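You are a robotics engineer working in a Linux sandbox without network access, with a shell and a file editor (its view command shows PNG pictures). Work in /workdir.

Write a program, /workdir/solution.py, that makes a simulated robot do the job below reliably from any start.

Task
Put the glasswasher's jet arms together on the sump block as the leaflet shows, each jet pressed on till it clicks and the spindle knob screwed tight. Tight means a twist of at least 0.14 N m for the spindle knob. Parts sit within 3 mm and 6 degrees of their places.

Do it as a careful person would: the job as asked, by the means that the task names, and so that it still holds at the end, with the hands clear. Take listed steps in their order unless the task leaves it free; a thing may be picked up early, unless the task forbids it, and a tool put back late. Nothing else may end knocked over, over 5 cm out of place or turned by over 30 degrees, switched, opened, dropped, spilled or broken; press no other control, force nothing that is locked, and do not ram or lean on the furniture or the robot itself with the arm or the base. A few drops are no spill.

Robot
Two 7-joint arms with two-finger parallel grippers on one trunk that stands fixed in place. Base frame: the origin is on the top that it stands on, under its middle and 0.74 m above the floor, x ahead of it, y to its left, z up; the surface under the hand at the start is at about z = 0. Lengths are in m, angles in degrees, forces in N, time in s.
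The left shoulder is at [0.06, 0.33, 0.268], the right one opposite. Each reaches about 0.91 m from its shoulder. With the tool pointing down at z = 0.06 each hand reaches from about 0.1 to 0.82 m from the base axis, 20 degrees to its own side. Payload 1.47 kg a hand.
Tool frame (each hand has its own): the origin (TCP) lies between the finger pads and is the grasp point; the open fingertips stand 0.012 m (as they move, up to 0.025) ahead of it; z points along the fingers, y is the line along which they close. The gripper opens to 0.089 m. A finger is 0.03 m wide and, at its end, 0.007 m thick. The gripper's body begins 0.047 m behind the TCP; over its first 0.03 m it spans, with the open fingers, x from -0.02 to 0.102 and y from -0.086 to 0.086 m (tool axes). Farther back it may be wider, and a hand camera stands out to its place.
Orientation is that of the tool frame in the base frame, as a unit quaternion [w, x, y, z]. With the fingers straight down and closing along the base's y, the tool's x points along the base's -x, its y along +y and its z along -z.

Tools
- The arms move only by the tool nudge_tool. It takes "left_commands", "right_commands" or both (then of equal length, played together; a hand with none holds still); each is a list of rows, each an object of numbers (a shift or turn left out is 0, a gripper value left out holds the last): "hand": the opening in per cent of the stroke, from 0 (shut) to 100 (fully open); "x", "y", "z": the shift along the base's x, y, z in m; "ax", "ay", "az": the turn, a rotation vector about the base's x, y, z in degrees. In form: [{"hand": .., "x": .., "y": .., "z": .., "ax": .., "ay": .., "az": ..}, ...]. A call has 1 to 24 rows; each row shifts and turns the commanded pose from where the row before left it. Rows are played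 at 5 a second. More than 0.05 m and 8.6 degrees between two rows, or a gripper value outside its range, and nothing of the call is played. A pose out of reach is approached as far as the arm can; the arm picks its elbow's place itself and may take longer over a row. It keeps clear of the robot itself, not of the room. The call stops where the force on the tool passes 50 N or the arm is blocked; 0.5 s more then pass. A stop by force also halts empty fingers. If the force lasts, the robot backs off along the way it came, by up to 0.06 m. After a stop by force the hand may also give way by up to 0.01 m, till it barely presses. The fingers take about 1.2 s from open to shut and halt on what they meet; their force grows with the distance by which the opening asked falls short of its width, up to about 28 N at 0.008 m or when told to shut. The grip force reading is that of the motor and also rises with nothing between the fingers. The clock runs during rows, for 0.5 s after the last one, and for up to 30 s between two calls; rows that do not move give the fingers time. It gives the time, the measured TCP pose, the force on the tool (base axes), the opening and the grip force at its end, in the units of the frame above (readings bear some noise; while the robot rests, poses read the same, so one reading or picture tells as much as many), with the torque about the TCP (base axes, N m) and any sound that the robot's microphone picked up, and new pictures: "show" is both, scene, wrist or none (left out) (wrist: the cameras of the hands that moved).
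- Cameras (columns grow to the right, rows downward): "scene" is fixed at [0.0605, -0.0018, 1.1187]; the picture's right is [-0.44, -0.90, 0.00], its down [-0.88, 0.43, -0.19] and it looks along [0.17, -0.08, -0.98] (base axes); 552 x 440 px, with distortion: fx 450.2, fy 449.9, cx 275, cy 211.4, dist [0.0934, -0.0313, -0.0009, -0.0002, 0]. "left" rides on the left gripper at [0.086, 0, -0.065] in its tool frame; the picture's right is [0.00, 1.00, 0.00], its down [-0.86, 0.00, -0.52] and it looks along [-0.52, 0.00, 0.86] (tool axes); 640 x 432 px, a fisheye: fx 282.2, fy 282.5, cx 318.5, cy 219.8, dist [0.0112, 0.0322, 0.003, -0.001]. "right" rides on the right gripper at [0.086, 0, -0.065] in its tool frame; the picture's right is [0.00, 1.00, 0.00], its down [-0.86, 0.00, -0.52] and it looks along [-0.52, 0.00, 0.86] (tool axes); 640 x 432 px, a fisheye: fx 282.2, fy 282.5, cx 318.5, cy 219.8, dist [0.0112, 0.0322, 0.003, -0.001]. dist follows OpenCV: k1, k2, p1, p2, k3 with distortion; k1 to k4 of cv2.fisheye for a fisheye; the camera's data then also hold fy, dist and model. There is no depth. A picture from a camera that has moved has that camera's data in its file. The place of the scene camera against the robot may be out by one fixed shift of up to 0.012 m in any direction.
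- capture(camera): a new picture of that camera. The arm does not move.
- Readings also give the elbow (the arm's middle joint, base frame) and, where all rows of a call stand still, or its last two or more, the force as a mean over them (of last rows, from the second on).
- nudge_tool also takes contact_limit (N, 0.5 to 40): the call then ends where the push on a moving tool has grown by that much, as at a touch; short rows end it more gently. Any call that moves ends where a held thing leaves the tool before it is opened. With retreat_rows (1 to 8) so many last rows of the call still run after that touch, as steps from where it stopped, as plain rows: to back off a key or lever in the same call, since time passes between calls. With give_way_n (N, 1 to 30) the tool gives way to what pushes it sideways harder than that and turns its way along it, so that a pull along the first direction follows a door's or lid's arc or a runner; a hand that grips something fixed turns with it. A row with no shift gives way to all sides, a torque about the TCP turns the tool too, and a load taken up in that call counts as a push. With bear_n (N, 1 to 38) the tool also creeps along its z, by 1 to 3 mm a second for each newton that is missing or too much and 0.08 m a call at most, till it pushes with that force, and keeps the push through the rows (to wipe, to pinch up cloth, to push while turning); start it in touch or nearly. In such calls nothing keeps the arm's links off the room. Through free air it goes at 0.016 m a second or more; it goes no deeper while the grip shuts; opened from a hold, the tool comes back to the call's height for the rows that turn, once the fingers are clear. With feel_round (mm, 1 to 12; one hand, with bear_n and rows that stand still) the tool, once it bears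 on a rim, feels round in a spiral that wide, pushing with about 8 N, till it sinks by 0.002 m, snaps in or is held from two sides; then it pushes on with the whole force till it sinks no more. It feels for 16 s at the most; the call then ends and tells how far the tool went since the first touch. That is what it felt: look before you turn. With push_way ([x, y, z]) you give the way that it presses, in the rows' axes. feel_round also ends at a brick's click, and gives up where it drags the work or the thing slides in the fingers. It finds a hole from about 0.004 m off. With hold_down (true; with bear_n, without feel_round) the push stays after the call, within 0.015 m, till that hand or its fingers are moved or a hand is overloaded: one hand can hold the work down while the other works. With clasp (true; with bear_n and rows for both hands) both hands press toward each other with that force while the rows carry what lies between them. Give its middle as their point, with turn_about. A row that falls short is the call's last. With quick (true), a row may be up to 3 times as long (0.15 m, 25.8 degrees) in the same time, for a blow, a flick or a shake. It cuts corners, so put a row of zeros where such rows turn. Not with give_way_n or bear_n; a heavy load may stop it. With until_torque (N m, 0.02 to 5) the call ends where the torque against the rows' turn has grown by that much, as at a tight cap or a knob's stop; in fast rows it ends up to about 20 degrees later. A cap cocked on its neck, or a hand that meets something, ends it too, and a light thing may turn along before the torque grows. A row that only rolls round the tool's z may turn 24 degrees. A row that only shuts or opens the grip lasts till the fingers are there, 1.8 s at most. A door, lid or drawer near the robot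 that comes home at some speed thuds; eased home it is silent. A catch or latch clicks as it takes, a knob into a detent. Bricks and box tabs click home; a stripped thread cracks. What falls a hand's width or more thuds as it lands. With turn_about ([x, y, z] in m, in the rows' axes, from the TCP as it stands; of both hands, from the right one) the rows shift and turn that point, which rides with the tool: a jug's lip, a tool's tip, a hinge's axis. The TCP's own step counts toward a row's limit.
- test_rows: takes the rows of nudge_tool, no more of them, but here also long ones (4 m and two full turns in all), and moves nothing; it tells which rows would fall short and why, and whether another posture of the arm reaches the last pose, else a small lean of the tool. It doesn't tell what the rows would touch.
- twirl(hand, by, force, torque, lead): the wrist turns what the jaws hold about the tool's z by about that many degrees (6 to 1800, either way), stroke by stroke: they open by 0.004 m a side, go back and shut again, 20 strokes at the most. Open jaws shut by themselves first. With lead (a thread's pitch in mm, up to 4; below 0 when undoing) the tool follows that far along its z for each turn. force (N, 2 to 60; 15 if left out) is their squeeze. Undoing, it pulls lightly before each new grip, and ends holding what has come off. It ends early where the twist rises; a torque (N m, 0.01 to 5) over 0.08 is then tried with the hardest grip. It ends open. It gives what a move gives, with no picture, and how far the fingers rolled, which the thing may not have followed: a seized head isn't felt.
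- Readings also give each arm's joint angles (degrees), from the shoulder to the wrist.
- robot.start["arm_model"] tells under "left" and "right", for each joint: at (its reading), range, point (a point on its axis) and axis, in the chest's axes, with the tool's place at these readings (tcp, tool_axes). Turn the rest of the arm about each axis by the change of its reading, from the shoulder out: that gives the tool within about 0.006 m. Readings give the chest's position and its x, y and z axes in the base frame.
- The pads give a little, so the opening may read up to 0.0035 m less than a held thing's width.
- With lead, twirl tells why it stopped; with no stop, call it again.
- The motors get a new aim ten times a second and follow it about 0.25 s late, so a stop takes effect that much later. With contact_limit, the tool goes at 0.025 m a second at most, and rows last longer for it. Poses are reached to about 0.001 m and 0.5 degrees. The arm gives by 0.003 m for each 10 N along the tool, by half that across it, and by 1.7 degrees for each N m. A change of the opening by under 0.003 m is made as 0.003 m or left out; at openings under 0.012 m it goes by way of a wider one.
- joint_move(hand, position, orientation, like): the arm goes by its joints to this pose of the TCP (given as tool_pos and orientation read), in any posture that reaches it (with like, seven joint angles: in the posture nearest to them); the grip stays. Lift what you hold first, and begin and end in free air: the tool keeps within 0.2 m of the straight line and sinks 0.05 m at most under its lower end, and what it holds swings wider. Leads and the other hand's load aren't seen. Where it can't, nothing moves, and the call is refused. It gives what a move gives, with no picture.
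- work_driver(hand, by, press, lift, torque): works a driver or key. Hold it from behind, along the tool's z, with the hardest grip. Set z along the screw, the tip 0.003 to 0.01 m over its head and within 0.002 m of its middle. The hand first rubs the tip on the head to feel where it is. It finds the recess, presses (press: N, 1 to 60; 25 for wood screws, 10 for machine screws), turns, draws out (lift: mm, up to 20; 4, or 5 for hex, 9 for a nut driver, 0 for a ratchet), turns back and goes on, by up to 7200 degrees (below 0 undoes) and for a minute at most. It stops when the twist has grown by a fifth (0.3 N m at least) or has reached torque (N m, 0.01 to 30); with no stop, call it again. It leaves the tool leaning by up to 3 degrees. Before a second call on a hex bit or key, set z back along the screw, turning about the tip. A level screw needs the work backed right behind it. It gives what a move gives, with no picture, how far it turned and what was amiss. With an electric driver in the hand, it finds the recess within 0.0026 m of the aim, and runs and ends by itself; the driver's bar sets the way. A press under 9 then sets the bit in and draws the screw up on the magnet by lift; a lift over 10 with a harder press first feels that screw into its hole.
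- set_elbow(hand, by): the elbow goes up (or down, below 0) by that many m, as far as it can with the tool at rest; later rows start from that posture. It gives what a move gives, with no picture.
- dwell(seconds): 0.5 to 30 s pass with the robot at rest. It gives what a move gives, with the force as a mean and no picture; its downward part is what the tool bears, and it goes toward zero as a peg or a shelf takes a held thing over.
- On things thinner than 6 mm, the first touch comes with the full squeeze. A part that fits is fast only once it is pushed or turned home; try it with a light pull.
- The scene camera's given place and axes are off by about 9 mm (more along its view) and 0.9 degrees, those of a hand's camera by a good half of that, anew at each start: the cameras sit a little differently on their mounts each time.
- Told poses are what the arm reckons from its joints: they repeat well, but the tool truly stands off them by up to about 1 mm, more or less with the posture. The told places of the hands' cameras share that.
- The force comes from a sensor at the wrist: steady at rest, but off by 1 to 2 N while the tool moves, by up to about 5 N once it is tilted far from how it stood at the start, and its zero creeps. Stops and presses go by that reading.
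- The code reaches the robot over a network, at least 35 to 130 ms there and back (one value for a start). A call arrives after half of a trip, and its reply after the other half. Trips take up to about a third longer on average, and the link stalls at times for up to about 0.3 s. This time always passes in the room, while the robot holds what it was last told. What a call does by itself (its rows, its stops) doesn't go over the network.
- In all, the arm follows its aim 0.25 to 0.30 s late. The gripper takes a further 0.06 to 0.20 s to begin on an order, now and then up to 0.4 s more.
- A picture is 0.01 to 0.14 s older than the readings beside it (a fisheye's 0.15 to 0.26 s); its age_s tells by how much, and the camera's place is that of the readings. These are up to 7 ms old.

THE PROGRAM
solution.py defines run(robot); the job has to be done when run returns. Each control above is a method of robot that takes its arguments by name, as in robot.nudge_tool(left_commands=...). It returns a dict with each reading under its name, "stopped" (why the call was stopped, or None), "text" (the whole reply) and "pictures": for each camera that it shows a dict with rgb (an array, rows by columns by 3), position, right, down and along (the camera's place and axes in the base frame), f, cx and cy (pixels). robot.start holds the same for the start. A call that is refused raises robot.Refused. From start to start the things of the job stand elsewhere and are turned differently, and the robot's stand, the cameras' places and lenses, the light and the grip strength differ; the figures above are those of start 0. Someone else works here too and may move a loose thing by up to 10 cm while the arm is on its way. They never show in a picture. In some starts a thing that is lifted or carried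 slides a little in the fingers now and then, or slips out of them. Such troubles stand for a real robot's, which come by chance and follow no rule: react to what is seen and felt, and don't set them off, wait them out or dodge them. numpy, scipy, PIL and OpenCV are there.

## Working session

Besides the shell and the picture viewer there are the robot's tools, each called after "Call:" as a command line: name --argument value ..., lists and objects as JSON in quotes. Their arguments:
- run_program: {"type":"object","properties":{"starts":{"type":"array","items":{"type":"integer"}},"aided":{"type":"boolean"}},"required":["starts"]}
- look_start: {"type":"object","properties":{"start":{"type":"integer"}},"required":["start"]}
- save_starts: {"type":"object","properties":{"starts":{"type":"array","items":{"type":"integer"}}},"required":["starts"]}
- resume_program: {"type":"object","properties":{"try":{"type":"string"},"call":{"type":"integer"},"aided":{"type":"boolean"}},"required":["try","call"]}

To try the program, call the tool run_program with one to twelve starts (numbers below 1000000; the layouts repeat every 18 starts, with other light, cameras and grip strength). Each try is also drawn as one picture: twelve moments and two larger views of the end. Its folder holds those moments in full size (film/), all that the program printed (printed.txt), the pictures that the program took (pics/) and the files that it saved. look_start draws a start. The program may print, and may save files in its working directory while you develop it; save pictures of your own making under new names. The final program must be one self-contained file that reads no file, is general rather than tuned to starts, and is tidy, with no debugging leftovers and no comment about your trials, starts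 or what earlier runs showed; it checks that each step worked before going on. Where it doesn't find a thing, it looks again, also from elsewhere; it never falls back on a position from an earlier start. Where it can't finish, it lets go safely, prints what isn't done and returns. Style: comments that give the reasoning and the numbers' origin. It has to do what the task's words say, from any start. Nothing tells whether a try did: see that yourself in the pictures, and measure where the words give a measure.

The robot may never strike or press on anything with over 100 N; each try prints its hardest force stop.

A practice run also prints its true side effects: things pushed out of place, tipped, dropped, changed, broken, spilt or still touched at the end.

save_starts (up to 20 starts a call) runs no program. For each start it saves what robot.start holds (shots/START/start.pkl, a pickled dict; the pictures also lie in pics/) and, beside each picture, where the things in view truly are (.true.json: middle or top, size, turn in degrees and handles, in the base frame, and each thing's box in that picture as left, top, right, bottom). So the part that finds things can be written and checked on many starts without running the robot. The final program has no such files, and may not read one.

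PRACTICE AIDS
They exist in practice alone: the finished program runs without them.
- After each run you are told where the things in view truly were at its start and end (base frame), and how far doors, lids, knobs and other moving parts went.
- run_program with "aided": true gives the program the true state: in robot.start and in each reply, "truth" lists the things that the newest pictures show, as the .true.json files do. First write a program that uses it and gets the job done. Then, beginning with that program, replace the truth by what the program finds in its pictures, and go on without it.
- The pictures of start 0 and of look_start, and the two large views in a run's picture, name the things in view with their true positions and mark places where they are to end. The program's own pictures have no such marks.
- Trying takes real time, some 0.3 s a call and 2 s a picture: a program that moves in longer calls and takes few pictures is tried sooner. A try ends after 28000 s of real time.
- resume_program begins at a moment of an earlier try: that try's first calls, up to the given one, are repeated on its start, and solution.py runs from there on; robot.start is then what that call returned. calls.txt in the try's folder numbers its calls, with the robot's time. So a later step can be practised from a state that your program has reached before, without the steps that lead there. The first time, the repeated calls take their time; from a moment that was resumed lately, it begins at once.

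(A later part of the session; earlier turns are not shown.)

```bash
cd /workdir && cat src/h_room.py src/i_scene.py
```

```text
# ---------------------------------------------------------------------------- keeping clear
# What is in the way is kept as balls, rows of (x, y, z, radius); most are bare points.

def balls(points, radius=0.0):
    points = np.reshape(points, (-1, 3))
    return np.c_[points, np.full(len(points), radius)]


def surface(thing):
    """Points on a thing, close enough together that no finger gets between them."""
    kind = thing.kind
    if isinstance(kind, Round):
        radii, heights = np.array(kind.profile, float).T / 1000
        levels = np.union1d(heights, np.arange(0, kind.height, 0.012))
        edges = join(*(arc(np.interp(z, heights, radii), z, count=24) for z in levels))
    elif isinstance(kind, JetArm):
        tip = vec(kind.reach + CAP_LENGTH, kind.half_widths[1], kind.height)
        edges = join(arm_edges(kind), *(line(tip * (a, -1, 1), tip * (a, 1, 1), 5) for a in (-1, 1)))
    elif kind == "block":
        edges = join(block_edges(), block_edges() * (1.06, 1.11, 0.15), arc(0.021, BOSS_TOP),
                     *(arc(0.006, z, count=8) for z in np.arange(SPINDLE_TOP, BOSS_TOP, -0.01)))
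    else:
        half = vec(0, LEAFLET_WIDTH / 2, 0)
        slope = np.linspace(vec(0, 0, 0.004), vec(LEAFLET_DEPTH, 0, LEAFLET_HEIGHT), 40)
        edges = join(*(line(at - half, at + half, 36) for at in slope))
    return balls(thing.carry(edges[:, 0]))


def fixtures(hands, bench):
    """The walls at the bench's edges, the camera mast and the arms' own bases."""
    far, right, left = bench
    corners = [vec(-0.1, right, 0), vec(far, right, 0), vec(far, left, 0), vec(-0.1, left, 0)]
    found = [balls(line(a + z * UP, b + z * UP, int(apart(a, b) / 0.025))[:, 0])
             for a, b in zip(corners, corners[1:]) for z in np.arange(0.02, 0.7, 0.04)]
    # Sizes as the hand cameras show them: (foot radius, foot height, radius, height).
    posts = [(np.zeros(3), 0.05, 0.05, 0.035, 0.8)]
    posts += [(hand.arm.shoulder * (1, 1, 0), 0.064, 0.008, 0.047, 0.3) for hand in hands]
    for pos, foot, foot_height, radius, height in posts:
        found += [balls(pos + arc(foot, foot_height, count=60)[:, 0]),
                  balls(pos + np.arange(0, height, 0.02)[:, None] * UP, radius)]
    return np.vstack(found)


def load_box(load):
    points = surface(load)[:, :3]
    low, high = points.min(0), points.max(0)
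    return [(low[0], high[0], low[1], high[1], high[2])]


def clearance(obstacles, pos, rot, boxes):
    """The least distance between boxes in the tool frame and the obstacles, up to 5 cm."""
    local = (obstacles[:, :3] - pos) @ rot
    # Even at travel height the gripper ends 0.45 m up; what is higher only matters to the arm.
    near = (np.abs(local[:, :2]) < 0.25).all(1) & (obstacles[:, 2] < 0.45)
    x, y, z = local[near].T[:, :, None]
    x0, x1, y0, y1, front = np.transpose(boxes)
    gaps = np.maximum([np.maximum(x0 - x, x - x1), np.maximum(y0 - y, y - y1), z - front], 0)
    return (np.linalg.norm(gaps, axis=0) - obstacles[near, 3:]).min(initial=0.05)


def links(arm, joints):
    """Balls along an arm from its elbow to its wrist; its tubes and joints are 0.11 m thick."""
    points = arm.forward(joints)[2]
    return balls([np.linspace(points[a], points[b], 6) for a, b in ((3, 5), (5, 6))], 0.055)


def arm_clearance(obstacles, arm, joints):
    high = obstacles[obstacles[:, 2] > 0.1]
    own = links(arm, joints)
    gaps = np.linalg.norm(high[:, None, :3] - own[:, :3], axis=-1) - high[:, 3:] - own[:, 3]
    # The arm is bound to stand close to its own base, and keeps clear of that by itself.
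    return gaps[np.hypot(*(high[:, :2] - arm.shoulder[:2]).T) > 0.01].min()


def parking(hand, walls=None):
    """Joints that fold an arm away, as far to its own side as the walls allow, if they are known."""
    for swing in (10,) if walls is None else (65, 50, 35, 20, 10):
        yaw = swing if hand.side == "left" else -swing
        pos, rot = vec(hand.arm.shoulder[:2], 0.33) + 0.27 * heading(yaw), pointing_down(yaw + 180)
        if swing == 10 or clearance(walls, pos, rot, gripper_boxes(STROKE)) > 0.03:
            return hand.arm.solve(pos, rot)


def resting_arm(arm, joints):
    """An arm as an obstacle to the other one, with its gripper and camera."""
    pos, rot = arm.forward(joints)[:2]
    gripper = [pos + rot @ vec(x, 0, z) for x, z in ((0, -0.02), (0, -0.1), (0.06, -0.08))]
    return np.vstack([links(arm, joints), balls(gripper, 0.075)])


def lowest(pos, rot, boxes):
    """The height of the boxes' lowest corner."""
    x0, x1, y0, y1, front = np.transpose(boxes)
    corners = np.array([(x, y, front) for x in (x0, x1) for y in (y0, y1)])
    return pos[2] + np.einsum("i,cib->cb", rot[2], corners).min()


# A swing by the joints may sink 5 cm; from this height it still clears the spindle with the
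# longest load. The lower ones are for the edge of an arm's reach.
TRAVEL_HEIGHTS = (0.29, 0.25, 0.22)


@dataclass
class Approach:
    """A way for a hand to come straight along its own axis down to a pose."""
    hand: Hand
    pos: np.ndarray
    rot: np.ndarray
    posture: np.ndarray     # the joints at travel height
    opening: float

    def back(self, rise):
        """The place on the way in that lies so much higher."""
        return self.pos + self.rot[:, 2] * rise / self.rot[2, 2]


def posture_over(arm, pos, rot):
    """The joints that hold the tool at travel height, drawn back along its axis from a pose."""
    for height in TRAVEL_HEIGHTS:
        joints = arm.solve(pos + rot[:, 2] * (height - pos[2]) / rot[2, 2], rot)
        if joints is not None:
            return joints
    return None


def approaches(hand, poses, opening, obstacles, least=0.002):
    """The poses that a hand can come down to with this opening, the best first.

    `poses` are (place, axes, penalty); a penalty of 1 weighs as much as 1 mm less room.
    """
    rated, boxes = [], gripper_boxes(opening)
    for pos, rot, penalty in poses:
        # The wrist is in the middle of its range when the camera looks back at the shoulder.
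        roll = abs(wrap(yaw_of(rot) - bearing(hand.arm.shoulder - pos)))
        if roll < 165 and apart(pos, hand.arm.shoulder) < 0.85 and lowest(pos, rot, boxes[10:]) > 0.01:
            room = clearance(obstacles, pos, rot, boxes)
            if room >= least:
                rated.append((penalty + roll / 60 - 1000 * min(room, 0.012), pos, rot))
    for _, pos, rot in sorted(rated, key=lambda entry: entry[0]):
        joints = hand.arm.solve(pos, rot)
        if joints is not None and arm_clearance(obstacles, hand.arm, joints) > 0.005:
            posture = posture_over(hand.arm, pos, rot)
            if posture is not None and arm_clearance(obstacles, hand.arm, posture) > 0.005:
                yield Approach(hand, pos, rot, posture, opening)


def grip_pose(part, yaw, lean=0.0):
    """Where the tool has to stand to hold a part by its sides."""
    rot = pointing_down(yaw, lean)
    # A leaning finger comes down on one corner, so the part is taken nearer to that corner.
    offset = 0.014 * np.clip(lean / 35, -1, 1)
    rise = part.kind.grip + (0.0165 - abs(offset)) * abs(math.sin(math.radians(lean)))
    return part.pos + rise * UP - rot @ vec(offset, 0, tip_lead(2 * part.kind.radius)), rot


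def tool_pose(load, pos, yaw):
    """Where the tool has to stand for its load to stand upright at a place."""
    rot = turn("z", yaw) @ load.rot.T
    return pos - rot @ load.pos, rot


def load_of(kind, lean):
    """How a part will sit in a hand that takes it with this lean."""
    part = standing(kind, (0, 0, 0))
    return part.seen_from(*grip_pose(part, 0, lean))


# ----------------------------------------------------------------------- the leaflet's steps

@dataclass(frozen=True, eq=False)
class Step:
    """One part to be fitted, `x` along the thing that takes it and with its foot on `level`."""
    kind: object
    x: float
    level: float
    yaw: float = 0.0        # against the block
    arm: "Step" = None      # for a jet, the step that mounts its arm

    @property
    def entry(self):
        """The height at which its foot first meets what takes it."""
        if self.arm:
            return self.level + NIPPLE_HEIGHT
        return BLOCK_TOP if self.kind in WELLS else SPINDLE_TOP

    @property
    def release(self):
        """The height of its foot when it is let go.

        Below 0.088 the gripper's body would land on the spindle, so from there a part slides down.
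        """
        return self.level if self.x else max(self.level, 0.088)


def jet_steps(kind, arm):
    return [Step(kind, side * x, arm.level + arm.kind.height, arm=arm)
            for x in arm.kind.nipples for side in (1, -1)]


# Each level on the spindle is the one below plus the height of the part on it.
WASH = Step(WASH_ARM, 0, 0.075)
RINSE = Step(RINSE_ARM, 0, 0.117, yaw=90)
STEPS = [Step(PIPE, WELLS[PIPE][0], WELL_FLOOR), Step(FILTER, WELLS[FILTER][0], WELL_FLOOR),
         Step(RING, 0, BOSS_TOP), WASH, *jet_steps(BLUE_JET, WASH), Step(SPACER, 0, 0.095),
         RINSE, *jet_steps(RED_JET, RINSE), Step(RING, 0, 0.131), Step(KNOB, 0, SHOULDER_TOP)]

# A lean lets a hand reach nearer to its shoulder or farther from it. At 33 degrees its camera
# all but touches the bench. Parts are only fitted with a slight one, and the knob with none.
LEANS = (0, 8, -8, 15, -15, 22, -22, 28, 33)
FITTING_LEANS = LEANS[:5]


def strain(hand, pos, lean=0):
    """How awkward a place is for a hand, which is at its best upright and 0.4 m from its shoulder."""
    reach = np.linalg.norm((pos - hand.arm.shoulder)[..., :2], axis=-1)
    return np.maximum(np.abs(reach - 0.4), 0.1) + abs(lean) / 30


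class Scene:
    """What is known of the bench, and the ways in which the hands can work on it."""

    def __init__(self, hands):
        self.hands = hands
        self.block = self.leaflet = self.fixed = None
        self.parked = {hand: parking(hand) for hand in hands}
        self.loose = []
        self.done = []          # the steps whose parts are on the block
        self.turned = {WASH: 0.0, RINSE: 0.0}       # how far each arm has turned off its place

    def seat(self, step):
        """A step's part as it sits once it is fitted."""
        base = self.seat(step.arm) if step.arm else self.block
        return standing(step.kind, vec(base.carry(vec(step.x, 0, 0))[:2], step.level),
                        base.yaw + step.yaw + self.turned.get(step, 0))

    def fitted(self, but=None):
        return [self.seat(step) for step in self.done if step is not but]

    def needed(self, kind):
        return kind.count - sum(step.kind is kind for step in self.done)

    def missing(self):
        return [kind for kind in (WASH_ARM, RINSE_ARM) + ROUND_KINDS
                if len(self.parts(kind)) < self.needed(kind)]

    def parts(self, kind):
        return [part for part in self.loose if part.kind is kind]

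    def other(self, hand):
        return self.hands[hand is self.hands[0]]

    def obstacles(self, hand, part=None, step=None):
        """All that is in a hand's way, but for that loose part and the part of that step."""
        things = [self.block] + [thing for thing in self.loose if thing is not part]
        idle = self.other(hand)
        return np.vstack([self.fixed, resting_arm(idle.arm, self.parked[idle])]
                         + [surface(thing) for thing in things + self.fitted(step)])

    def find_room(self, views):
        self.leaflet = find_leaflet(views)
        self.fixed = np.vstack([fixtures(self.hands, find_bench(views)), surface(self.leaflet)])
        self.parked = {hand: parking(hand, self.fixed) for hand in self.hands}

    def find_loose(self, views):
        views = [view.past([self.block] + self.fitted()) for view in views]
        arms = [find_jet_arm(views, kind) for kind in (WASH_ARM, RINSE_ARM) if self.needed(kind)]
        self.loose = [arm for arm in arms if arm]
        taken = [thing for thing in (self.block, self.leaflet, *self.loose) if thing]
        rated = [pair for kind in ROUND_KINDS if self.needed(kind)
                 for pair in find_round(views, kind, taken)]
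        # The pipe and the knob are both black, so the best matches of all kinds choose first.
        for _, part in sorted(rated, key=lambda pair: -pair[0]):
            if (len(self.parts(part.kind)) < self.needed(part.kind)
                    and not any(covers(other, part.pos) for other in self.loose)):
                self.loose.append(part)

    def ways_to_pick(self, part, hand, lean, also=()):
        obstacles = np.vstack([self.obstacles(hand, part), *also])
        yaws = range(0, 360, 10) if isinstance(part.kind, Round) else (part.yaw, part.yaw + 180)
        poses = [(*grip_pose(part, yaw, lean), 0) for yaw in yaws]
        # A part is found to within a millimetre, so a tight spot may be entered with 3 mm a side.
        for gap in (0.006, 0.003):
            yield from approaches(hand, poses, 2 * (part.kind.radius + gap), obstacles)

    def ways_to_seat(self, step, hand, load):
        seat = self.seat(step)
        foot, poses = vec(seat.pos[:2], step.release), []
        for turned in (0, 180) if isinstance(step.kind, JetArm) else range(0, 360, 10):
            # A jet is best held with the fingers on either side of its arm, away from the others.
            penalty = abs(wrap(turned, 180)) / 10 if step.arm else 0
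            poses.append((*tool_pose(load, foot, seat.yaw + turned), penalty))
        return approaches(hand, poses, 2 * step.kind.radius + 0.011, 
                          self.obstacles(hand, step=step.arm))

    def holds_for(self, step):
        """The hands and leans with which a step's part could be fitted."""
        return [(hand, lean) for lean in ((0,) if step.kind is KNOB else FITTING_LEANS)
                for hand in self.hands if any(self.ways_to_seat(step, hand, load_of(step.kind, lean)))]

    def ways_to_set_down(self, hand, load, holds):
        """Ways to free places from which one of the `holds` could take the load up again."""
        kind, obstacles = load.kind, self.obstacles(hand)
        low = obstacles[obstacles[:, 2] < 0.2]
        places = np.mgrid[0.12:0.6:0.03, -0.6:0.6:0.03, 0:1].reshape(3, -1).T
        room = np.array([(np.hypot(*(low[:, :2] - place[:2]).T) - low[:, 3]).min() for place in places])
        # The jet arms will sweep 0.14 m round the spindle; a hand needs 5 cm more to come down.
        room = np.minimum(room, np.linalg.norm(places - self.block.pos, axis=1) - 0.15)
        effort = strain(hand, places) + np.min([strain(taker, places, lean) for taker, lean in holds], 0)
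        for index in np.argsort(0.2 * effort - np.minimum(room, 0.08))[:60]:
            place, yaws = places[index], range(0, 360, 15)
            if room[index] < kind.radius + 0.015 or covers(self.leaflet, place):
                continue
            poses = [(*tool_pose(load, place, yaw), 0) for yaw in yaws]
            for way in approaches(hand, poses, 2 * kind.radius + 0.011, obstacles, 0.006):
                part = Thing(kind, place, way.rot @ load.rot)
                if (clearance(obstacles, way.pos, way.rot, load_box(load)) > 0.02
                        and any(any(self.ways_to_pick(part, *hold)) for hold in holds)):
                    yield way
                    break

    def in_the_way(self, step):
        """Loose parts that no hand could come down on once this step's arm is on the spindle."""
        seat = self.seat(step)
        # The arm turns a few degrees as it is worked on, and its jets stand on top of it.
        arm = [surface(standing(step.kind, seat.pos + rise * UP, seat.yaw + turned))
               for turned in (-8, 0, 8) for rise in (0, 0.012)]
        return [part for part in self.loose if part.kind is not step.kind
                and apart(part.pos, seat.pos) < 0.25
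                and not any(any(self.ways_to_pick(part, hand, lean, arm))
                            for lean in LEANS[:3] for hand in self.hands)]
```

```bash
cd /workdir && cat src/j_job.py
```

```text
# ------------------------------------------------------------------------------------- the job

# Where each hand looks from, 0.28 m up: x, y and the way its camera faces. Together they show all
# that the hands can reach. The second round looks past whatever hid a part from the first.
LOOKOUTS = (
    {"left": ((0.35, 0.25, 90), (0.45, 0.10, 0), (0.42, 0.22, 180), (0.30, 0.05, 180), (0.33, 0.05, -90)),
     "right": ((0.33, -0.45, -90), (0.42, -0.20, 0), (0.33, -0.30, 90), (0.30, -0.15, 180),
               (0.42, -0.42, 180))},
    {"left": ((0.40, 0.35, 135), (0.45, 0.28, 45), (0.20, 0.08, -135), (0.45, 0.00, -135)),
     "right": ((0.42, -0.40, -45), (0.20, -0.55, -135), (0.20, -0.08, 135), (0.45, -0.30, 135))})

ATTEMPTS = 4


class Job:
    def __init__(self, robot):
        self.hands = [Hand(robot, side) for side in ("left", "right")]
        self.scene = Scene(self.hands)

    # -- getting about

    def route(self, hand, posture, obstacles):
        """Postures that lead to this one clear of the obstacles, or None."""
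        arm, obstacles = hand.arm, obstacles[obstacles[:, 2] > 0.1]
        boxes = np.vstack([gripper_boxes(hand.width)] + ([load_box(hand.load)] if hand.load else []))

        def room(joints):
            return min(clearance(obstacles, *arm.forward(joints)[:2], boxes),
                       arm_clearance(obstacles, arm, joints))

        def tucked(joints):
            """The same swing and roll, with the hand drawn in and up."""
            inner = arm.solve(vec(arm.shoulder[:2] + (0.27, 0), 0.33), pointing_down(180))
            return np.r_[joints[0], inner[1:6], joints[6]]

        start, least = hand.joints, min(0.02, room(hand.joints) - 0.002, room(posture) - 0.002)
        if room(posture) < 0.002:
            return None
        for vias in ([], [tucked(start)], [tucked(posture)], [tucked(start), tucked(posture)],
                     [tucked(start), tucked(np.r_[posture[:6], start[6]]), tucked(posture)],
                     [tucked(start), tucked(np.r_[start[:6], posture[6]]), tucked(posture)]):
            legs = list(zip([start] + vias, vias + [posture]))
            if all(room(joints) >= least for a, b in legs for joints in np.linspace(a, b, 14)):
                # A swing has to keep near the straight line, so a long one is made in parts.
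                return [joints for a, b in legs
                        for joints in np.linspace(a, b, 2 + int(abs(a[0] - b[0]) / 1.2))[1:]]
        return None

    def swing(self, hand, posture, obstacles):
        if np.abs(hand.joints - posture).max() < 0.02:
            return True
        route = [posture] if obstacles is None else self.route(hand, posture, obstacles)
        return route is not None and all(hand.swing(joints) for joints in route)

    def travel(self, hand, posture):
        """Parks the other arm and goes to a posture at travel height; tells whether it got there."""
        scene, idle = self.scene, self.scene.other(hand)
        # Before the first look nothing is known, but nothing on the bench is as high as the hands.
        if scene.fixed is None:
            return self.swing(idle, scene.parked[idle], None) and self.swing(hand, posture, None)
        self.swing(idle, scene.parked[idle], scene.obstacles(idle))
        return self.swing(hand, posture, scene.obstacles(hand))

    def go_over(self, ways):
        """Travels to the first of the approaches that the robot accepts, and gives it."""
        for way in islice(ways, 4):
            if self.travel(way.hand, way.posture) and way.hand.reaches((way.pos, way.rot)):
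                return way
        return None

    def rise(self, hand):
        """Draws a hand back along its own axis to travel height."""
        posture = posture_over(hand.arm, *hand.aim)
        if hand.pos[2] < TRAVEL_HEIGHTS[-1] - 0.005:
            top = hand.arm.forward(posture)[0] if posture is not None else vec(hand.pos[:2], 0.25)
            hand.try_move(top)

    # -- looking

    def look_round(self, lookouts):
        """Pictures from the lookouts. The first round also calibrates each hand's camera."""
        views, first = [], self.scene.fixed is None
        for hand in self.hands:
            own = []
            for (x, y, yaw), opening in zip(lookouts[hand.side], (1, 0.55, 0.25, 1, 1)):
                posture = hand.arm.solve(vec(x, y, 0.28), pointing_down(yaw))
                if posture is not None and self.travel(hand, posture):
                    hand.set_opening(STROKE * (opening if first else 1))
                    own.append(hand.look())
            if first:
                hand.mount, _ = calibrate(own)
                for view in own:
                    view.set_mount(hand.mount)
            views += own
        return views

    def survey(self):
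        """Finds the block and all the loose parts, looking again from elsewhere if need be."""
        scene, views = self.scene, []
        for lookouts in LOOKOUTS:
            views += self.look_round(lookouts)
            block = find_block([view.past(scene.fitted()) for view in views])
            if block:
                scene.block = block
                if scene.fixed is None:
                    scene.find_room(views)
                scene.find_loose(views)
                if not scene.missing():
                    return
        if not block:
            raise Trouble("the sump block is not to be seen")

    def check_load(self, hand, view):
        """Measures how the load sits between the fingers."""
        held = hand.held()
        turns = 0 if isinstance(held.kind, Round) else 2
        seen, worth = fit_thing([view], held, (0.002, 0.0004, 0, 0, 0.5, turns), axes=held.rot)
        hand.hold(seen)
        return view.past([seen])

    def measure_block(self, view, edges=edges_of, span=0.006):
        turns = 1 if edges is edges_of else 0
        return fit_thing([view.past(view.screens + self.scene.fitted())], self.scene.block,
                         (0.002, 0.002, 0, 0, 0, turns), ((0, span, 0.001), (1, span, 0.001)), edges=edges)

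    def measure_arm(self, step, view, shift, swing):
        """Measures how a mounted arm is turned, which it does freely; gives the arm as it stands."""
        scene, seat = self.scene, self.scene.seat(step)
        arm, worth = fit_thing([view.past(view.screens + scene.fitted(step))], seat,
                               (0.002, 0.002, 0, 0, 0, 3), axes=seat.rot,
                               search=((0, shift, shift / 2), (1, shift, shift / 3), (5, swing, swing / 12)))
        if worth < 0.35:
            raise Trouble(f"the {step.kind.name} is not where it was")
        scene.turned[step] += wrap(arm.yaw - seat.yaw)
        return arm

    def check_block(self, view):
        """Makes sure from travel height, where a picture is good to 4 mm, that nothing has moved."""
        block, worth = self.measure_block(view, span=0.008)
        if worth < 0.25:
            raise Trouble("the block is not where it was")
        if apart(block.pos, self.scene.block.pos) > 0.005:
            self.scene.block = block

    # -- taking and leaving

    def pick(self, part, ways):
        """Takes a part by one of the approaches; gives the hand, or None if none of them served."""
        way = self.go_over(ways)
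        if not way:
            return None
        hand, kind = way.hand, part.kind
        hand.set_opening(way.opening)
        # With the fingertips 7 cm up nothing on the bench can touch them, even if it has moved.
        hand.move(way.back(0.07 - kind.grip), way.rot)
        turns = 0 if isinstance(kind, Round) else 2
        seen, worth = fit_thing([hand.look()], part, (0.003, 0.003, 0, 0, 0, turns),
                                ((0, 0.006, 0.001), (1, 0.006, 0.001)))
        if worth < 0.4:
            raise Trouble(f"the {kind.name} is not where it was")
        # The part's own x is taken to run along the hand camera's view.
        yaw = yaw_of(way.rot) + (wrap(seen.yaw - yaw_of(way.rot), 180) if turns else 0)
        seen = standing(kind, seen.pos, yaw)
        way.pos, way.rot = grip_pose(seen, yaw, lean_of(way.rot))
        hand.move(way.back(kind.height + 0.005 - kind.grip), way.rot)
        if not hand.try_move(way.pos, way.rot, contact_limit=5) and hand.pos[2] > way.pos[2] + 0.002:
            raise Trouble(f"the fingers met something beside the {kind.name}")
        hand.set_opening(0)
        self.scene.loose.remove(part)
        hand.hold(seen)
        hand.load.pos[1] = 0        # the jaws centre it
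        hand.move(way.back(0.05))
        self.check_load(hand, hand.look())
        self.rise(hand)
        return hand

    def let_go(self, hand):
        part, hand.load = hand.held(), None
        hand.set_opening(2 * part.kind.radius + 0.011)
        return part

    def set_down(self, hand, holds):
        """Stands the load on a free place from which one of the `holds` can take it."""
        way = self.go_over(self.scene.ways_to_set_down(hand, hand.load, holds))
        if not way:
            raise Trouble(f"there is no free place for the {hand.load.kind.name}")
        hand.move(way.back(0.015), way.rot)
        hand.move(way.pos + 0.008 * UP)
        hand.lower(0.010, 3, step=0.002)
        part = self.let_go(hand)
        self.scene.loose.append(standing(part.kind, part.pos * (1, 1, 0), part.yaw))
        self.rise(hand)

    def shift(self, part, holds):
        """Moves a part to where it is easier to take; tells whether any hand could."""
        for lean in LEANS:
            for hand in sorted(self.hands, key=lambda hand: strain(hand, part.pos)):
                if self.pick(part, self.scene.ways_to_pick(part, hand, lean)):
                    self.set_down(hand, holds)
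                    return True
        return False

    def fetch(self, step):
        """Takes a part for this step in such a way that it can be fitted; gives the hand."""
        scene = self.scene
        holds = scene.holds_for(step)
        if not holds or not scene.parts(step.kind):
            raise Trouble(f"no {step.kind.name} is to be seen" if holds else "no hand reaches its seat")
        for _ in range(2):
            choices = [(strain(hand, part.pos, lean) + strain(hand, scene.seat(step).pos), hand, lean, part)
                       for hand, lean in holds for part in scene.parts(step.kind)]
            for _, hand, lean, part in sorted(choices, key=lambda choice: choice[0]):
                if self.pick(part, scene.ways_to_pick(part, hand, lean)):
                    return hand
            if not any(self.shift(part, holds) for part in scene.parts(step.kind)):
                break
        raise Trouble(f"no hand can take the {step.kind.name}")

    # -- fitting

    def bring(self, hand, pos, yaw=None):
        """Moves the load's foot to a place, upright."""
        hand.move(*tool_pose(hand.load, pos, hand.held().yaw if yaw is None else yaw))

    def sink(self, hand, level):
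        """Lowers the load till its foot is on `level`, feeling for the way where it catches."""
        for _ in range(4):
            hand.lower(hand.held().pos[2] - level + 0.001, 4)
            if hand.held().pos[2] < level + 0.003:
                return
            hand.play([{}] * 3, bear_n=10, feel_round=3, push_way=[0, 0, -1])
            if hand.held().pos[2] < level + 0.003:
                return
        raise Trouble(f"the {hand.load.kind.name} does not go in")

    def put_in_well(self, hand, step):
        scene = self.scene
        self.check_block(self.check_load(hand, hand.look()))
        self.bring(hand, vec(scene.seat(step).pos[:2], step.entry + 0.02))
        block, worth = self.measure_block(self.check_load(hand, hand.look()))
        if worth > 0.25:
            scene.block = block
        self.bring(hand, vec(scene.seat(step).pos[:2], step.entry + 0.005))
        self.sink(hand, step.level)

    def centre_on_spindle(self, hand, step):
        scene, is_arm = self.scene, isinstance(step.kind, JetArm)
        over, yaw = vec(scene.block.pos[:2], step.entry + 0.02), hand.held().yaw
        # The load would hide the spindle, so it is first held ahead of it or, if long, beside it.
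        offsets = [(0.02, 0, 0)] * (not is_arm) + [(0, 0.035, 0), (0, -0.035, 0), (0, 0, 0)]
        for offset in offsets:
            pose = tool_pose(hand.load, over + turn("z", yaw) @ offset, yaw)
            if clearance(scene.obstacles(hand), *pose, gripper_boxes(hand.width)) > 0.005 and hand.reaches(pose):
                hand.move(*pose)
                break
        view = self.check_load(hand, hand.look())
        block, worth = self.measure_block(view, spindle_edges)
        if worth < 0.35:
            raise Trouble("the spindle is not where it was")
        scene.block = block
        if is_arm:
            yaw += wrap(scene.seat(step).yaw - yaw, 180)
        self.bring(hand, vec(block.pos[:2], step.entry + 0.005), yaw)

    def slip_on_spindle(self, hand, step):
        self.centre_on_spindle(hand, step)
        self.sink(hand, step.release)

    def screw_on(self, hand, step):
        self.centre_on_spindle(hand, step)
        hand.lower(0.012, 4)
        hand.load = None
        for _ in range(4):
            reply = hand.note(hand.robot.twirl(hand=hand.side, by=1800, force=20, torque=0.25, lead=1.25))
            hand.aim = hand.pos, hand.rot
            hand.look()
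            if reply["stopped"]:
                break

    def press_on(self, hand, step):
        scene = self.scene
        view = self.check_load(hand, hand.look())
        self.check_block(view)
        self.measure_arm(step.arm, view, 0.004, 15)
        self.bring(hand, scene.seat(step).pos + 0.022 * UP)
        view = self.check_load(hand, hand.look())
        arm = self.measure_arm(step.arm, view, 0.003, 3)
        arm, worth = fit_thing([view.past(view.screens + scene.fitted(step.arm))], arm,
                               (0.001, 0.001, 0, 0, 0, 0),
                               edges=lambda thing, view: nipple_edges(thing, step.x, view))
        if worth < 0.35:
            raise Trouble("the nipple is not to be seen")
        seat = arm.carry(vec(step.x, 0, arm.kind.height))
        self.bring(hand, seat + 0.010 * UP)
        hand.heard = ""
        hand.lower(0.018, 3)
        if "snap" not in hand.heard:
            hand.lower(0.025, 30)
        if "snap" not in hand.heard:
            hand.look()
            self.let_go(hand)
            hand.move(hand.pos + 0.03 * UP)
            hand.look()
            hand.set_opening(0)
            top = seat + UP * (step.kind.height + tip_lead(0))
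            hand.move(top + UP * 0.008)
            hand.lower(0.02, 4)
            hand.play([{}] * 10, bear_n=36)
            hand.move(hand.pos + 0.02 * UP)
        if "snap" not in hand.heard:
            print("NO SNAP")

    def clear_ahead(self, step):
        """Before an arm goes on, moves the parts that it would hang over."""
        for part in self.scene.in_the_way(step) if isinstance(step.kind, JetArm) else ():
            holds = self.scene.holds_for([later for later in STEPS if later.kind is part.kind][-1])
            if holds:
                self.shift(part, holds)

    def fit(self, step):
        scene = self.scene
        self.clear_ahead(step)
        hand = self.fetch(step)
        way = self.go_over(scene.ways_to_seat(step, hand, hand.load))
        if not way:
            raise Trouble(f"the {step.kind.name} cannot be brought to its seat")
        if step.arm:
            self.press_on(hand, step)
        elif step.kind in WELLS:
            self.put_in_well(hand, step)
        elif step.kind is KNOB:
            self.screw_on(hand, step)
        else:
            self.slip_on_spindle(hand, step)
        if hand.load:
            self.let_go(hand)
        scene.done.append(step)
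        hand.move(hand.aim[0] - 0.06 * hand.rot[:, 2])
        self.check_seated(step, hand.look())
        self.rise(hand)

    def check_seated(self, step, view):
        seat = self.scene.seat(step)
        part, worth = fit_thing([view.past(self.scene.fitted(step))], seat, (0.0005, 0.0005, 0.002, 0, 0, 0))

    def recover(self):
        for hand in self.hands:
            self.rise(hand)
            if hand.load:
                self.set_down(hand, [(hand, 0)])
        self.survey()

    def insist(self, action, *arguments):
        for attempt in range(ATTEMPTS):
            try:
                if attempt:
                    self.recover()
                return action(*arguments)
            except Trouble as trouble:
                print(f"Trouble: {trouble}.")
        raise Trouble("giving up")

    def carry_out(self):
        if not self.scene.block:
            self.survey()
        for step in STEPS:
            if step not in self.scene.done:
                self.insist(self.fit, step)


def run(robot):
    Job(robot).carry_out()
```

```bash
cd /workdir && cat dev/build.sh dev/wrap.py dev/wrap2.py dev/blob.py dev/lg.sh dev/ed.py dev/st.py dev/lib.py; ls dev runs; cat dev/x4.py
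```

```text
#!/bin/bash
# build.sh [extra dev files]: concatenates the sources (and dev files) into solution.py
cd /workdir; cat src/*.py "$@" > solution.py; python -m py_compile solution.py && wc -l solution.py


# ---- development wrapper: logs calls, keeps pictures with their poses
import sys as _sys, pickle as _pickle, time as _time, traceback as _tb
class _Proxy:
    def __init__(s, robot):
        s._r = robot; s.start = robot.start; s.Refused = robot.Refused; s.n = 0; s.last = robot.start; s.shots = 0; s.truth = None
    def __getattr__(s, name):
        f = getattr(s._r, name)
        def call(**kw):
            s.n += 1
            h = kw.get('hand') or kw.get('camera') or ('left' if 'left_commands' in kw else 'right')
            short = {k: v for k, v in kw.items() if not k.endswith('commands') and k not in ('hand', 'orientation', 'camera', 'like')}
            if 'position' in short: short['position'] = np.round(short['position'], 3).tolist()
            rows = kw.get(h + '_commands')
            if rows is not None:
                tot = {k: round(sum(r.get(k, 0) for r in rows) * (1000 if len(k) == 1 else 1), 1) for k in ('x', 'y', 'z', 'ax', 'ay', 'az')}
                short['rows'] = '%d %s' % (len(rows), ' '.join('%s%+g' % kv for kv in tot.items() if kv[1])) + ''.join(' hand=%.0f' % r['hand'] for r in rows if 'hand' in r)
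            try: r = f(**kw)
            except s.Refused as e:
                print('  #%d %s %s %s REFUSED %s' % (s.n, name, h, short, e)); raise
            if name == 'capture':
                d = {k: v for k, v in s.last.items() if k not in ('pictures', 'arm_model')}; d['pictures'] = r['pictures']; d['truth'] = s.truth = r.get('truth')
                _pickle.dump(d, open('snap_%03d_%s.pkl' % (s.n, h), 'wb')); print('  #%d capture %s' % (s.n, h))
            elif name == 'test_rows':
                if 'fall short' in r['text']: print('  #%d test_rows %s %s: %s' % (s.n, h, short, r['text'][:300]))
            else:
                s.last = r
                extra = {k: v for k, v in r.items() if not k.startswith(('left_', 'right_', 'chest', 'left joints', 'right joints', 'stopped', 'head')) and k not in ('text', 'pictures', 'time_s', 'stopped', 'truth', 'taken')}
                print('  #%d %s %s %s -> %s F%s T%s w%.1f g%.0f t%.0f %s %s' % (s.n, name.split('_')[0], h[0], short, np.round(np.array(r[h + '_tool_pos']) * 1000, 1).tolist(), r[h + '_contact_force'], np.round(r[h + '_torque'], 2).tolist(), r[h + '_width'] * 1000, r[h + '_grasp_force'], r['time_s'], (r['stopped'] or '').split('; the commanded')[0].replace('the force on the tool changed by as much as was asked', 'TOUCH').replace('stopped in row', 'row').replace(' (left hand)', '').replace(' (right hand)', ''), extra or ''))
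                if VERBOSE and (name in ('twirl',) or 'feel_round' in kw or 'bear_n' in kw): print('     TEXT', [l for l in r['text'].split('\n') if not l.startswith(('head', 'left_', 'right_', 'chest', 'time_s', 'left joints', 'right joints'))])
            _sys.stdout.flush()
            return r
        return call
VERBOSE = False
_inner = run
def run(robot):
    np.set_printoptions(suppress=True, linewidth=200)
    out = _sys.stdout; _sys.stdout = open('log.txt', 'w'); t0 = _time.process_time()
    try: _inner(_Proxy(robot))
    except SystemError: pass
    except Exception:
        _tb.print_exc(file=_sys.stdout); print('CRASH', _tb.format_exc()[-250:], file=out)
    print('cpu %.0f' % (_time.process_time() - t0)); _sys.stdout.flush(); _sys.stdout = out


def _enc(t):
    if isinstance(t, Thing): return ('THING', getattr(t.kind, 'name', t.kind), t.pos, t.rot)
    if isinstance(t, (Round, JetArm)): return ('KIND', t.name)
    if isinstance(t, (list, tuple)): return type(t)(_enc(x) for x in t)
    if isinstance(t, dict): return {k: _enc(v) for k, v in t.items()}
    return t
def _dec(t):
    K = {k.name: k for k in ROUND_KINDS + (WASH_ARM, RINSE_ARM)}
    if isinstance(t, tuple) and len(t) == 4 and isinstance(t[0], str) and t[0] == 'THING': return Thing(K.get(t[1], t[1]), t[2], t[3])
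    if isinstance(t, tuple) and len(t) == 3 and isinstance(t[0], str): return Thing(K.get(t[0], t[0]), t[1], t[2])
    if isinstance(t, tuple) and len(t) == 2 and isinstance(t[0], str) and t[0] == 'KIND': return K[t[1]]
    if isinstance(t, (list, tuple)): return type(t)(_dec(x) for x in t)
    if isinstance(t, dict): return {k: _dec(v) for k, v in t.items()}
    return t
def save_state(job, tag):
    d = dict(job.__dict__); d.pop('robot', None); d['hands'] = [(h.mount, h.load) for h in job.hands]
    _pickle.dump(_enc(d), open('state_%s.pkl' % tag, 'wb')); print('STATE', tag, 'after call', job.hands[0].robot.n)
def load_state(job, blob):
    d = _dec(_pickle.loads(blob))
    for h, (m, l) in zip(job.hands, d.pop('hands')):
        h.mount, h.load = m, l; print('mount', h.side, np.round(m * ([1e3] * 3 + [57.3] * 3), 2))
    job.__dict__.update(d)


# ---- development hooks: log every fit, keep the state after each step
_fit_thing = fit_thing
def fit_thing(views, thing, spread, search=(), axes=np.eye(3), edges=edges_of):
    new, worth = _fit_thing(views, thing, spread, search, axes, edges)
    who = _sys._getframe(1).f_code.co_name
    if who not in ('<listcomp>', 'find_block', 'find_jet_arm'):
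        extra = ''
        if who == 'check_load':
            fr, w2 = _fit_thing(views, thing, (0.003, 0.0004, 0.003, 0, 4, spread[5]), (), axes, edges)
            v = views[0]; l = fr.seen_from(v.tool_pos, v.tool_rot)
            extra = 'free %s tilt %.1f w%.2f' % ((l.pos * 1e3).round(1), Rotation.from_matrix(thing.rot.T @ fr.rot).as_rotvec(degrees=True)[1], w2)
        print('FIT %s %s d%s r%s at %s yaw %.1f worth %.2f %s' % (who, getattr(thing.kind, 'name', thing.kind), (((new.pos - thing.pos) @ axes) * 1e3).round(1), Rotation.from_matrix(thing.rot.T @ new.rot).as_rotvec(degrees=True).round(1), (new.pos * 1e3).round(1), new.yaw, worth, extra))
    return new, worth
_calibrate = calibrate
def calibrate(views):
    m, w = _calibrate(views); print('CAL', np.round(m * ([1e3] * 3 + [57.3] * 3), 2), round(w, 2)); return m, w
def _save(job, tag):
    sc = job.scene; ix = lambda s: STEPS.index(s)
    d = {k: v for k, v in sc.__dict__.items() if k not in ('hands', 'done', 'turned', 'fixed', 'parked')}
    d['fixed'] = sc.fixed.astype(np.float32); d['done'] = [ix(s) for s in sc.done]; d['turned'] = {ix(s): v for s, v in sc.turned.items()}; d['hands'] = [(h.mount, h.load) for h in job.hands]
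    _pickle.dump(_enc(d), open('state_%s.pkl' % tag, 'wb')); print('STATE', tag, 'after call', job.hands[0].robot.n, 'time', job.hands[0].robot.last['time_s'])
    for h in job.hands:
        if tag == 'sv': print('mount', h.side, np.round(h.mount * ([1e3] * 3 + [57.3] * 3), 3))
def _load(job, blob):
    d = _dec(_pickle.loads(blob)); sc = job.scene
    for h, (m, l) in zip(job.hands, d.pop('hands')):
        h.mount, h.load = m, l; print('mount', h.side, np.round(m * ([1e3] * 3 + [57.3] * 3), 3))
    sc.done = [STEPS[i] for i in d.pop('done')]; sc.turned = {STEPS[i]: v for i, v in d.pop('turned').items()}; d['fixed'] = d['fixed'].astype(float)
    sc.__dict__.update(d); sc.parked = {h: parking(h, sc.fixed) for h in job.hands}
def _hook(name, after=None, before=None):
    f = getattr(Job, name)
    def g(self, *a, **k):
        if before: before(self, *a)
        r = f(self, *a, **k)
        if after: after(self, *a)
        return r
    setattr(Job, name, g)
def _surveyed(job):
    sc = job.scene
    print('SURVEY', '; '.join('%s %s%s' % (getattr(t.kind, 'name', t.kind), (t.pos[:2] * 1e3).round().astype(int), '' if isinstance(t.kind, Round) and t.rot[2, 2] > .9 else ' %.0f' % t.yaw) for t in [sc.block, sc.leaflet] + sc.loose), 'MISSING', [k.name for k in sc.missing()])
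    if not hasattr(job, '_sv'): job._sv = 1; _save(job, 'sv')
    if globals().get('STOP_AT') == 'sv': raise SystemError('stop')
def _stepped(job, step):
    _save(job, str(STEPS.index(step)))
    if globals().get('STOP_AT') == STEPS.index(step): raise SystemError('stop')
_hook('survey', _surveyed)
_hook('fit', _stepped, lambda job, step: print('STEP', STEPS.index(step), step.kind.name, step.x))
_hook('shift', None, lambda job, part, *a: print('SHIFT', part.kind.name, part.pos.round(3)))
_init = Job.__init__
def _init2(self, robot):
    if 'BLOB' in globals(): robot.start.setdefault('arm_model', ARM_MODEL)
    _init(self, robot)
    if 'BLOB' in globals(): _load(self, BLOB); self._sv = 1
Job.__init__ = _init2
VERBOSE = True
# blob.py RUN TAG: writes dev/_blob.py with that state and the arm model; prints the call to resume from
import sys,pickle,re
run,tag=sys.argv[1:3]; s=int(re.search(r'start(\d+)',run)[1])
st=pickle.load(open(f'/workdir/shots/{s%18}/start.pkl','rb'))
open('/workdir/dev/_blob.py','w').write('BLOB = %r\nARM_MODEL = %r\n'%(open(f'/workdir/runs/{run}/state_{tag}.pkl','rb').read(),st['arm_model']))
log=open(f'/workdir/runs/{run}/log.txt').read(); t=float(re.search(r'STATE %s after call \d+ time ([\d.]+)'%tag,log)[1])
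calls=[c.split() for c in open(f'/workdir/runs/{run}/calls.txt').read().strip().split('\n')]
print('resume at',[c for c in calls if abs(float(c[1])-t)<0.35])
#!/bin/bash
# lg.sh RUN [from-pattern] : compact log
cut -c1-${W:-210} /workdir/runs/$1/log.txt | sed -n "/${2:-.}/,\$p" | grep -v "rows': '1 '}" | grep -v ' capture ' | sed "s/nudge //; s/{'rows': //; s/'contact_limit'/cl/; s/'rows': //; s/'position': //; s/, / /g; s/'//g; s/}//g"
def sub(path, old, new):
    path='/workdir/'+path; s=open(path).read(); assert s.count(old)==1,(path,old,s.count(old)); open(path,'w').write(s.replace(old,new))
def between(path,a,b,new):
    path='/workdir/'+path; s=open(path).read(); i=s.index(a); j=s.index(b,i); open(path,'w').write(s[:i]+new+s[j:])
A,B,C,D,E,F,G,H,I,J=['src/'+n+'.py' for n in 'a_geometry b_kit c_gripper d_view e_shapes f_find g_hand h_room i_scene j_job'.split()]
exec(open('/workdir/dev/lib.py').read())
src=open('/workdir/dev/wrap.py').read(); import pickle as _pickle
exec(src[src.index('def _enc'):src.index('def save_state')])
class R: pass
def scene_of(run,tag='sv'):
    s=int(re.search(r'start(\d+)',run)[1]); r=R(); r.start=pickle.load(open(f'/workdir/shots/{s%18}/start.pkl','rb'))
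    job=Job(r); d=_dec(pickle.load(open(f'/workdir/runs/{run}/state_{tag}.pkl','rb'))); sc=job.scene
    for h,(m,l) in zip(job.hands,d.pop('hands')): h.mount,h.load=m,l
    sc.done=[STEPS[i] for i in d.pop('done')]; sc.turned={STEPS[i]:v for i,v in d.pop('turned').items()}; d['fixed']=d['fixed'].astype(float); sc.__dict__.update(d); sc.parked={h:parking(h,sc.fixed) for h in job.hands}
    return job,s
np.set_printoptions(suppress=True,linewidth=200)
import glob,pickle,time,json,sys
for f in sorted(glob.glob('/workdir/src/*.py')): exec(compile(open(f).read(),f,'exec'))
def mk(r,h,mount=np.zeros(6)):
    q=r[h+'_orientation']; return View(r['pictures'][h],np.array(r[h+'_tool_pos']),Rotation.from_quat([*q[1:],q[0]]).as_matrix(),r[h+'_width'],mount)
def survey_views(run,verbose=False):
    out=[]
    for h in ('left','right'):
        vs=[mk(pickle.load(open(f,'rb')),h) for f in sorted(glob.glob(f'{run}/snap*_{h}_sv.pkl'))]
        m,q=calibrate(vs)
        if verbose: print(run,h,np.round(m*([1e3]*3+[57.3]*3),2),round(q,2))
        for v in vs: v.set_mount(m)
        out+=vs
    return out
def truth(start):
    seen={}
    for c in ['scene','left','right']:
        for th in json.load(open(f'/workdir/shots/{start%18}/pics/000_{c}.true.json'))['things']: seen[(th['name'],tuple(th['centre']))]=th
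    return list(seen.values())
def save(name,im): cv2.imwrite(f'/workdir/view/{name}.png',np.clip(im,0,255).astype(np.uint8)[...,::-1] if im.ndim==3 else np.clip(im,0,255).astype(np.uint8))
import re
def mounts(run):
    out={}
    for l in open(run+'/log.txt'):
        m=re.match(r'mount (\w+) \[(.*)\]',l)
        if m: out[m[1]]=np.array(m[2].split(),float)/([1e3]*3+[57.3]*3)
    return out
def snap(run,n,mrun=None):
    f=glob.glob(f'{run}/snap_{n:03d}_*.pkl')[0]; h='left' if 'left' in f.split('/')[-1] else 'right'
    r=pickle.load(open(f,'rb')); v=mk(r,h,mounts(mrun or run)[h]); v.truth=r.get('truth'); v.raw=r['pictures'][h]['rgb']; return v
def crop(v,at,size=90,zoom=4,things=(),gain=1.5,edges=None):
    u,w=v.project(np.array(at,float)).astype(int); pad=cv2.copyMakeBorder(v.raw,300,300,300,300,cv2.BORDER_CONSTANT)
    sx,sy=(size,size) if np.isscalar(size) else size
    im=pad[w+300-sy:w+300+sy,u+300-sx:u+300+sx].astype(np.float32)
    im=(255*np.clip(im*gain/255,0,1)**0.8).astype(np.uint8); im=cv2.resize(im,None,fx=zoom,fy=zoom,interpolation=cv2.INTER_CUBIC)
    for t in things:
        e=t.carry((edges or edges_of)(t,v))[:,0]; e=e[v.sees(e)]
        for p in v.project(e): cv2.circle(im,(int(((p[0]-u+sx+0.5)*zoom-0.5)*4),int(((p[1]-w+sy+0.5)*zoom-0.5)*4)),4,(255,0,255),-1,cv2.LINE_AA,2)
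    return im
dev:
_blob.py
_stop.py
ba.pkl
ba.py
base.py
blob.py
build.sh
cam.py
e1.py
e2.py
e3.py
e4.py
ed.py
fing.py
kin.py
lg.sh
lib.py
met.py
met2.py
met3.py
mounts.pkl
st.py
t.py
t_black.py
t_black2.py
t_dry.py
t_plan.py
t_survey.py
t_sv.py
wrap.py
wrap2.py
x1.py
x2.py
x3.py
x4.py

runs:
002_start10
003_start0
004_start0
005_start0
005_start11
005_start2
005_start5
006_start19
006_start21
006_start22
006_start28
006_start31
006_start34
007_start0
008_start0
009_start0
010_start0
011_start0
012_start0
013_start36
013_start37
013_start38
013_start39
013_start40
013_start41
013_start42
013_start43
013_start44
014_start45
014_start46
014_start47
014_start48
014_start49
014_start50
014_start51
014_start52
014_start53
015_start36
015_start49
016_start36
017_start36
def run(robot):
    job = Job(robot); sc = job.scene; hand = job.hands[1]; step = STEPS[12]
    def tr(tag):
        hand.look()
        print('TRUTH', tag, hand.pos.round(4), hand.force, [(t['name'], t['centre'], t['tilt'], t['yaw']) for t in robot.truth if t['name'] in ('sump block', 'rinse arm')])
    top = sc.seat(step).pos + UP * (step.kind.height + tip_lead(0))
    hand.set_opening(0)
    way = job.go_over(approaches(hand, [(top, pointing_down(180), 0)], 0, sc.obstacles(hand, step=step), -1))
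    hand.move(top + 0.01 * UP, way.rot); tr('before')
    hand.lower(0.02, 3); tr('touch')
    for i in range(12):
        hand.try_move(hand.aim[0] - 0.003 * UP); tr(i)
        if hand.force[2] > 42: break
    hand.move(top + 0.02 * UP); tr('after')
```

View /workdir/start0/pics/000_scene.png

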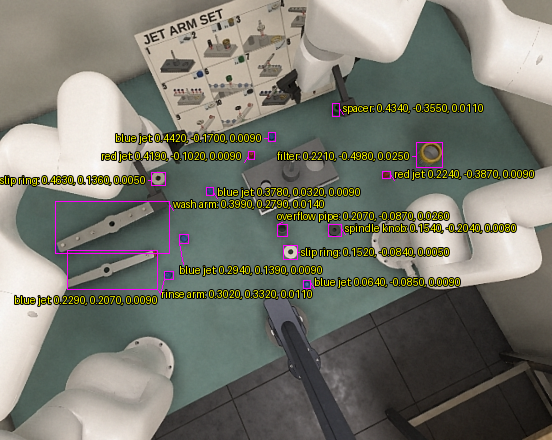

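```bash
cd /workdir && ls view | head -80; W=190 dev/lg.sh 017_start36 | tail -45
```

```text
a.png
b.png
black.png
blk_19.png
blk_21.png
blk_22.png
blk_28.png
blk_31.png
blk_34.png
scenes0.png
scenes1.png
scenes2.png
mount left [ 0.652  2.3   -1.623  0.149 -0.118  0.193]
mount right [ 1.854 -2.592 -9.599  0.431  0.261  0.22 ]
  #1 r 1  hand=0 -> [422.6 -166.4 288.0] F[-0.5 -0.1 0.2] T[0.03 -0.09 0.02] w0.0 g23 t631  
  #2 joint r {[0.425 -0.166 0.29] -> [425.1 -166.7 289.9] F[-0.5 -0.1 0.2] T[0.04 -0.08 0.02] w0.0 g23 t632  
  #4 r 3 z-107.5 -> [425.8 -166.4 182.9] F[-0.3 0.1 0.4] T[0.0 -0.05 0.02] w0.0 g23 t633  
TRUTH before [ 0.4255 -0.1663  0.183 ] [-0.5  0.   0.2] [(rinse arm [0.325 -0.167 0.128] 0 -178.0)]
  #7 r {cl: 3 1 z-20 -> [426.2 -165.7 165.3] F[-0.8 -0.1 1.8] T[0.05 -0.08 0.01] w0.0 g22 t636 row 1: TOUCH 
TRUTH touch [ 0.4252 -0.1667  0.1659] [-0.3  0.   1.6] [(rinse arm [0.325 -0.168 0.129] 5 -179.0)]
  #10 r 1 z-3 -> [426.2 -166.4 164.7] F[-0.5 -0.2 3.8] T[0.07 -0.08 0.01] w0.0 g22 t637  
TRUTH 0 [ 0.4262 -0.1664  0.1646] [-0.4 -0.2  3.7] [(rinse arm [0.325 -0.168 0.129] 6 -178.0)]
  #13 r 1 z-3 -> [426.3 -165.6 163.2] F[-0.8 -0.1 7.0] T[0.06 -0.08 0.02] w0.0 g22 t639  
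TRUTH 1 [ 0.4264 -0.1655  0.1631] [-0.5  0.   6.8] [(rinse arm [0.325 -0.168 0.129] 7 -178.0)]
  #16 r 1 z-3 -> [426.7 -165.2 161.7] F[-2.6 -0.1 10.7] T[0.06 0.0 0.02] w0.0 g22 t641  
TRUTH 2 [ 0.4267 -0.1652  0.1616] [-2.5 -0.1 10.7] [(rinse arm [0.325 -0.168 0.129] 8 -178.0)]
  #19 r 1 z-3 -> [426.9 -164.7 161.0] F[-4.1 -0.3 13.7] T[0.04 0.03 0.02] w0.0 g22 t642  
TRUTH 3 [ 0.4271 -0.1649  0.1607] [-4.4 -0.2 14.6] [(rinse arm [0.326 -0.168 0.129] 8 -178.0)]
  #22 r 1 z-3 -> [427.2 -164.8 160.1] F[-4.1 -0.3 17.7] T[0.07 0.05 0.01] w0.0 g22 t644  
TRUTH 4 [ 0.4272 -0.1648  0.16  ] [-4.1 -0.2 17.7] [(rinse arm [0.326 -0.168 0.129] 8 -178.0)]
  #25 r 1 z-3 -> [428.7 -164.3 159.2] F[-3.0 -0.3 20.9] T[0.08 0.03 0.02] w0.0 g22 t646  
TRUTH 5 [ 0.4287 -0.1642  0.1591] [-3.  -0.1 20.8] [(rinse arm [0.327 -0.168 0.13] 9 -177.0)]
  #28 r 1 z-3 -> [429.6 -164.1 157.2] F[-2.3 0.0 22.7] T[0.07 0.0 0.01] w0.0 g22 t647  {heard: snap
TRUTH 6 [ 0.4295 -0.1641  0.1573] [-2.4  0.  22.6] [(rinse arm [0.329 -0.168 0.13] 10 -177.0)]
  #31 r 1 z-3 -> [431.0 -163.9 156.4] F[-0.9 -0.2 25.1] T[0.08 0.0 0.04] w0.0 g22 t649  
TRUTH 7 [ 0.431  -0.1639  0.1564] [-0.9 -0.2 25.1] [(rinse arm [0.331 -0.168 0.131] 11 -177.0)]
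  #34 r 1 z-3 -> [432.9 -163.2 155.4] F[0.3 -0.1 27.2] T[0.07 -0.03 0.05] w0.0 g22 t650  
TRUTH 8 [ 0.4326 -0.1632  0.1555] [ 0.3  0.1 27.4] [(rinse arm [0.332 -0.167 0.131] 12 -177.0)]
  #37 r 1 z-3 -> [433.6 -163.0 154.8] F[1.7 0.2 29.9] T[0.08 -0.08 0.04] w0.0 g22 t652  
TRUTH 9 [ 0.4336 -0.1629  0.1548] [ 1.6  0.4 29.9] [(rinse arm [0.333 -0.167 0.132] 13 -176.0)]
  #40 r 1 z-3 -> [435.6 -162.8 153.7] F[3.2 0.4 32.3] T[0.1 -0.11 0.03] w0.0 g22 t654  
TRUTH 10 [ 0.4356 -0.1627  0.1536] [ 3.2  0.5 32.3] [(rinse arm [0.336 -0.167 0.133] 14 -176.0)]
  #43 r 1 z-3 -> [436.6 -162.1 152.9] F[4.7 0.4 34.3] T[0.12 -0.13 0.03] w0.0 g22 t655  
TRUTH 11 [ 0.4369 -0.1621  0.1527] [ 5.   0.7 34.7] [(rinse arm [0.337 -0.168 0.133] 15 -176.0)]
  #46 r 2 x-0.8 y-0.5 z+63.2 -> [423.8 -167.3 191.9] F[-0.6 -0.2 0.2] T[0.05 -0.09 0.01] w0.0 g22 t657  
TRUTH after [ 0.4241 -0.1673  0.1923] [-0.6  0.   0. ] [(rinse arm [0.325 -0.167 0.128] 0 -179.0)]
cpu 0
```

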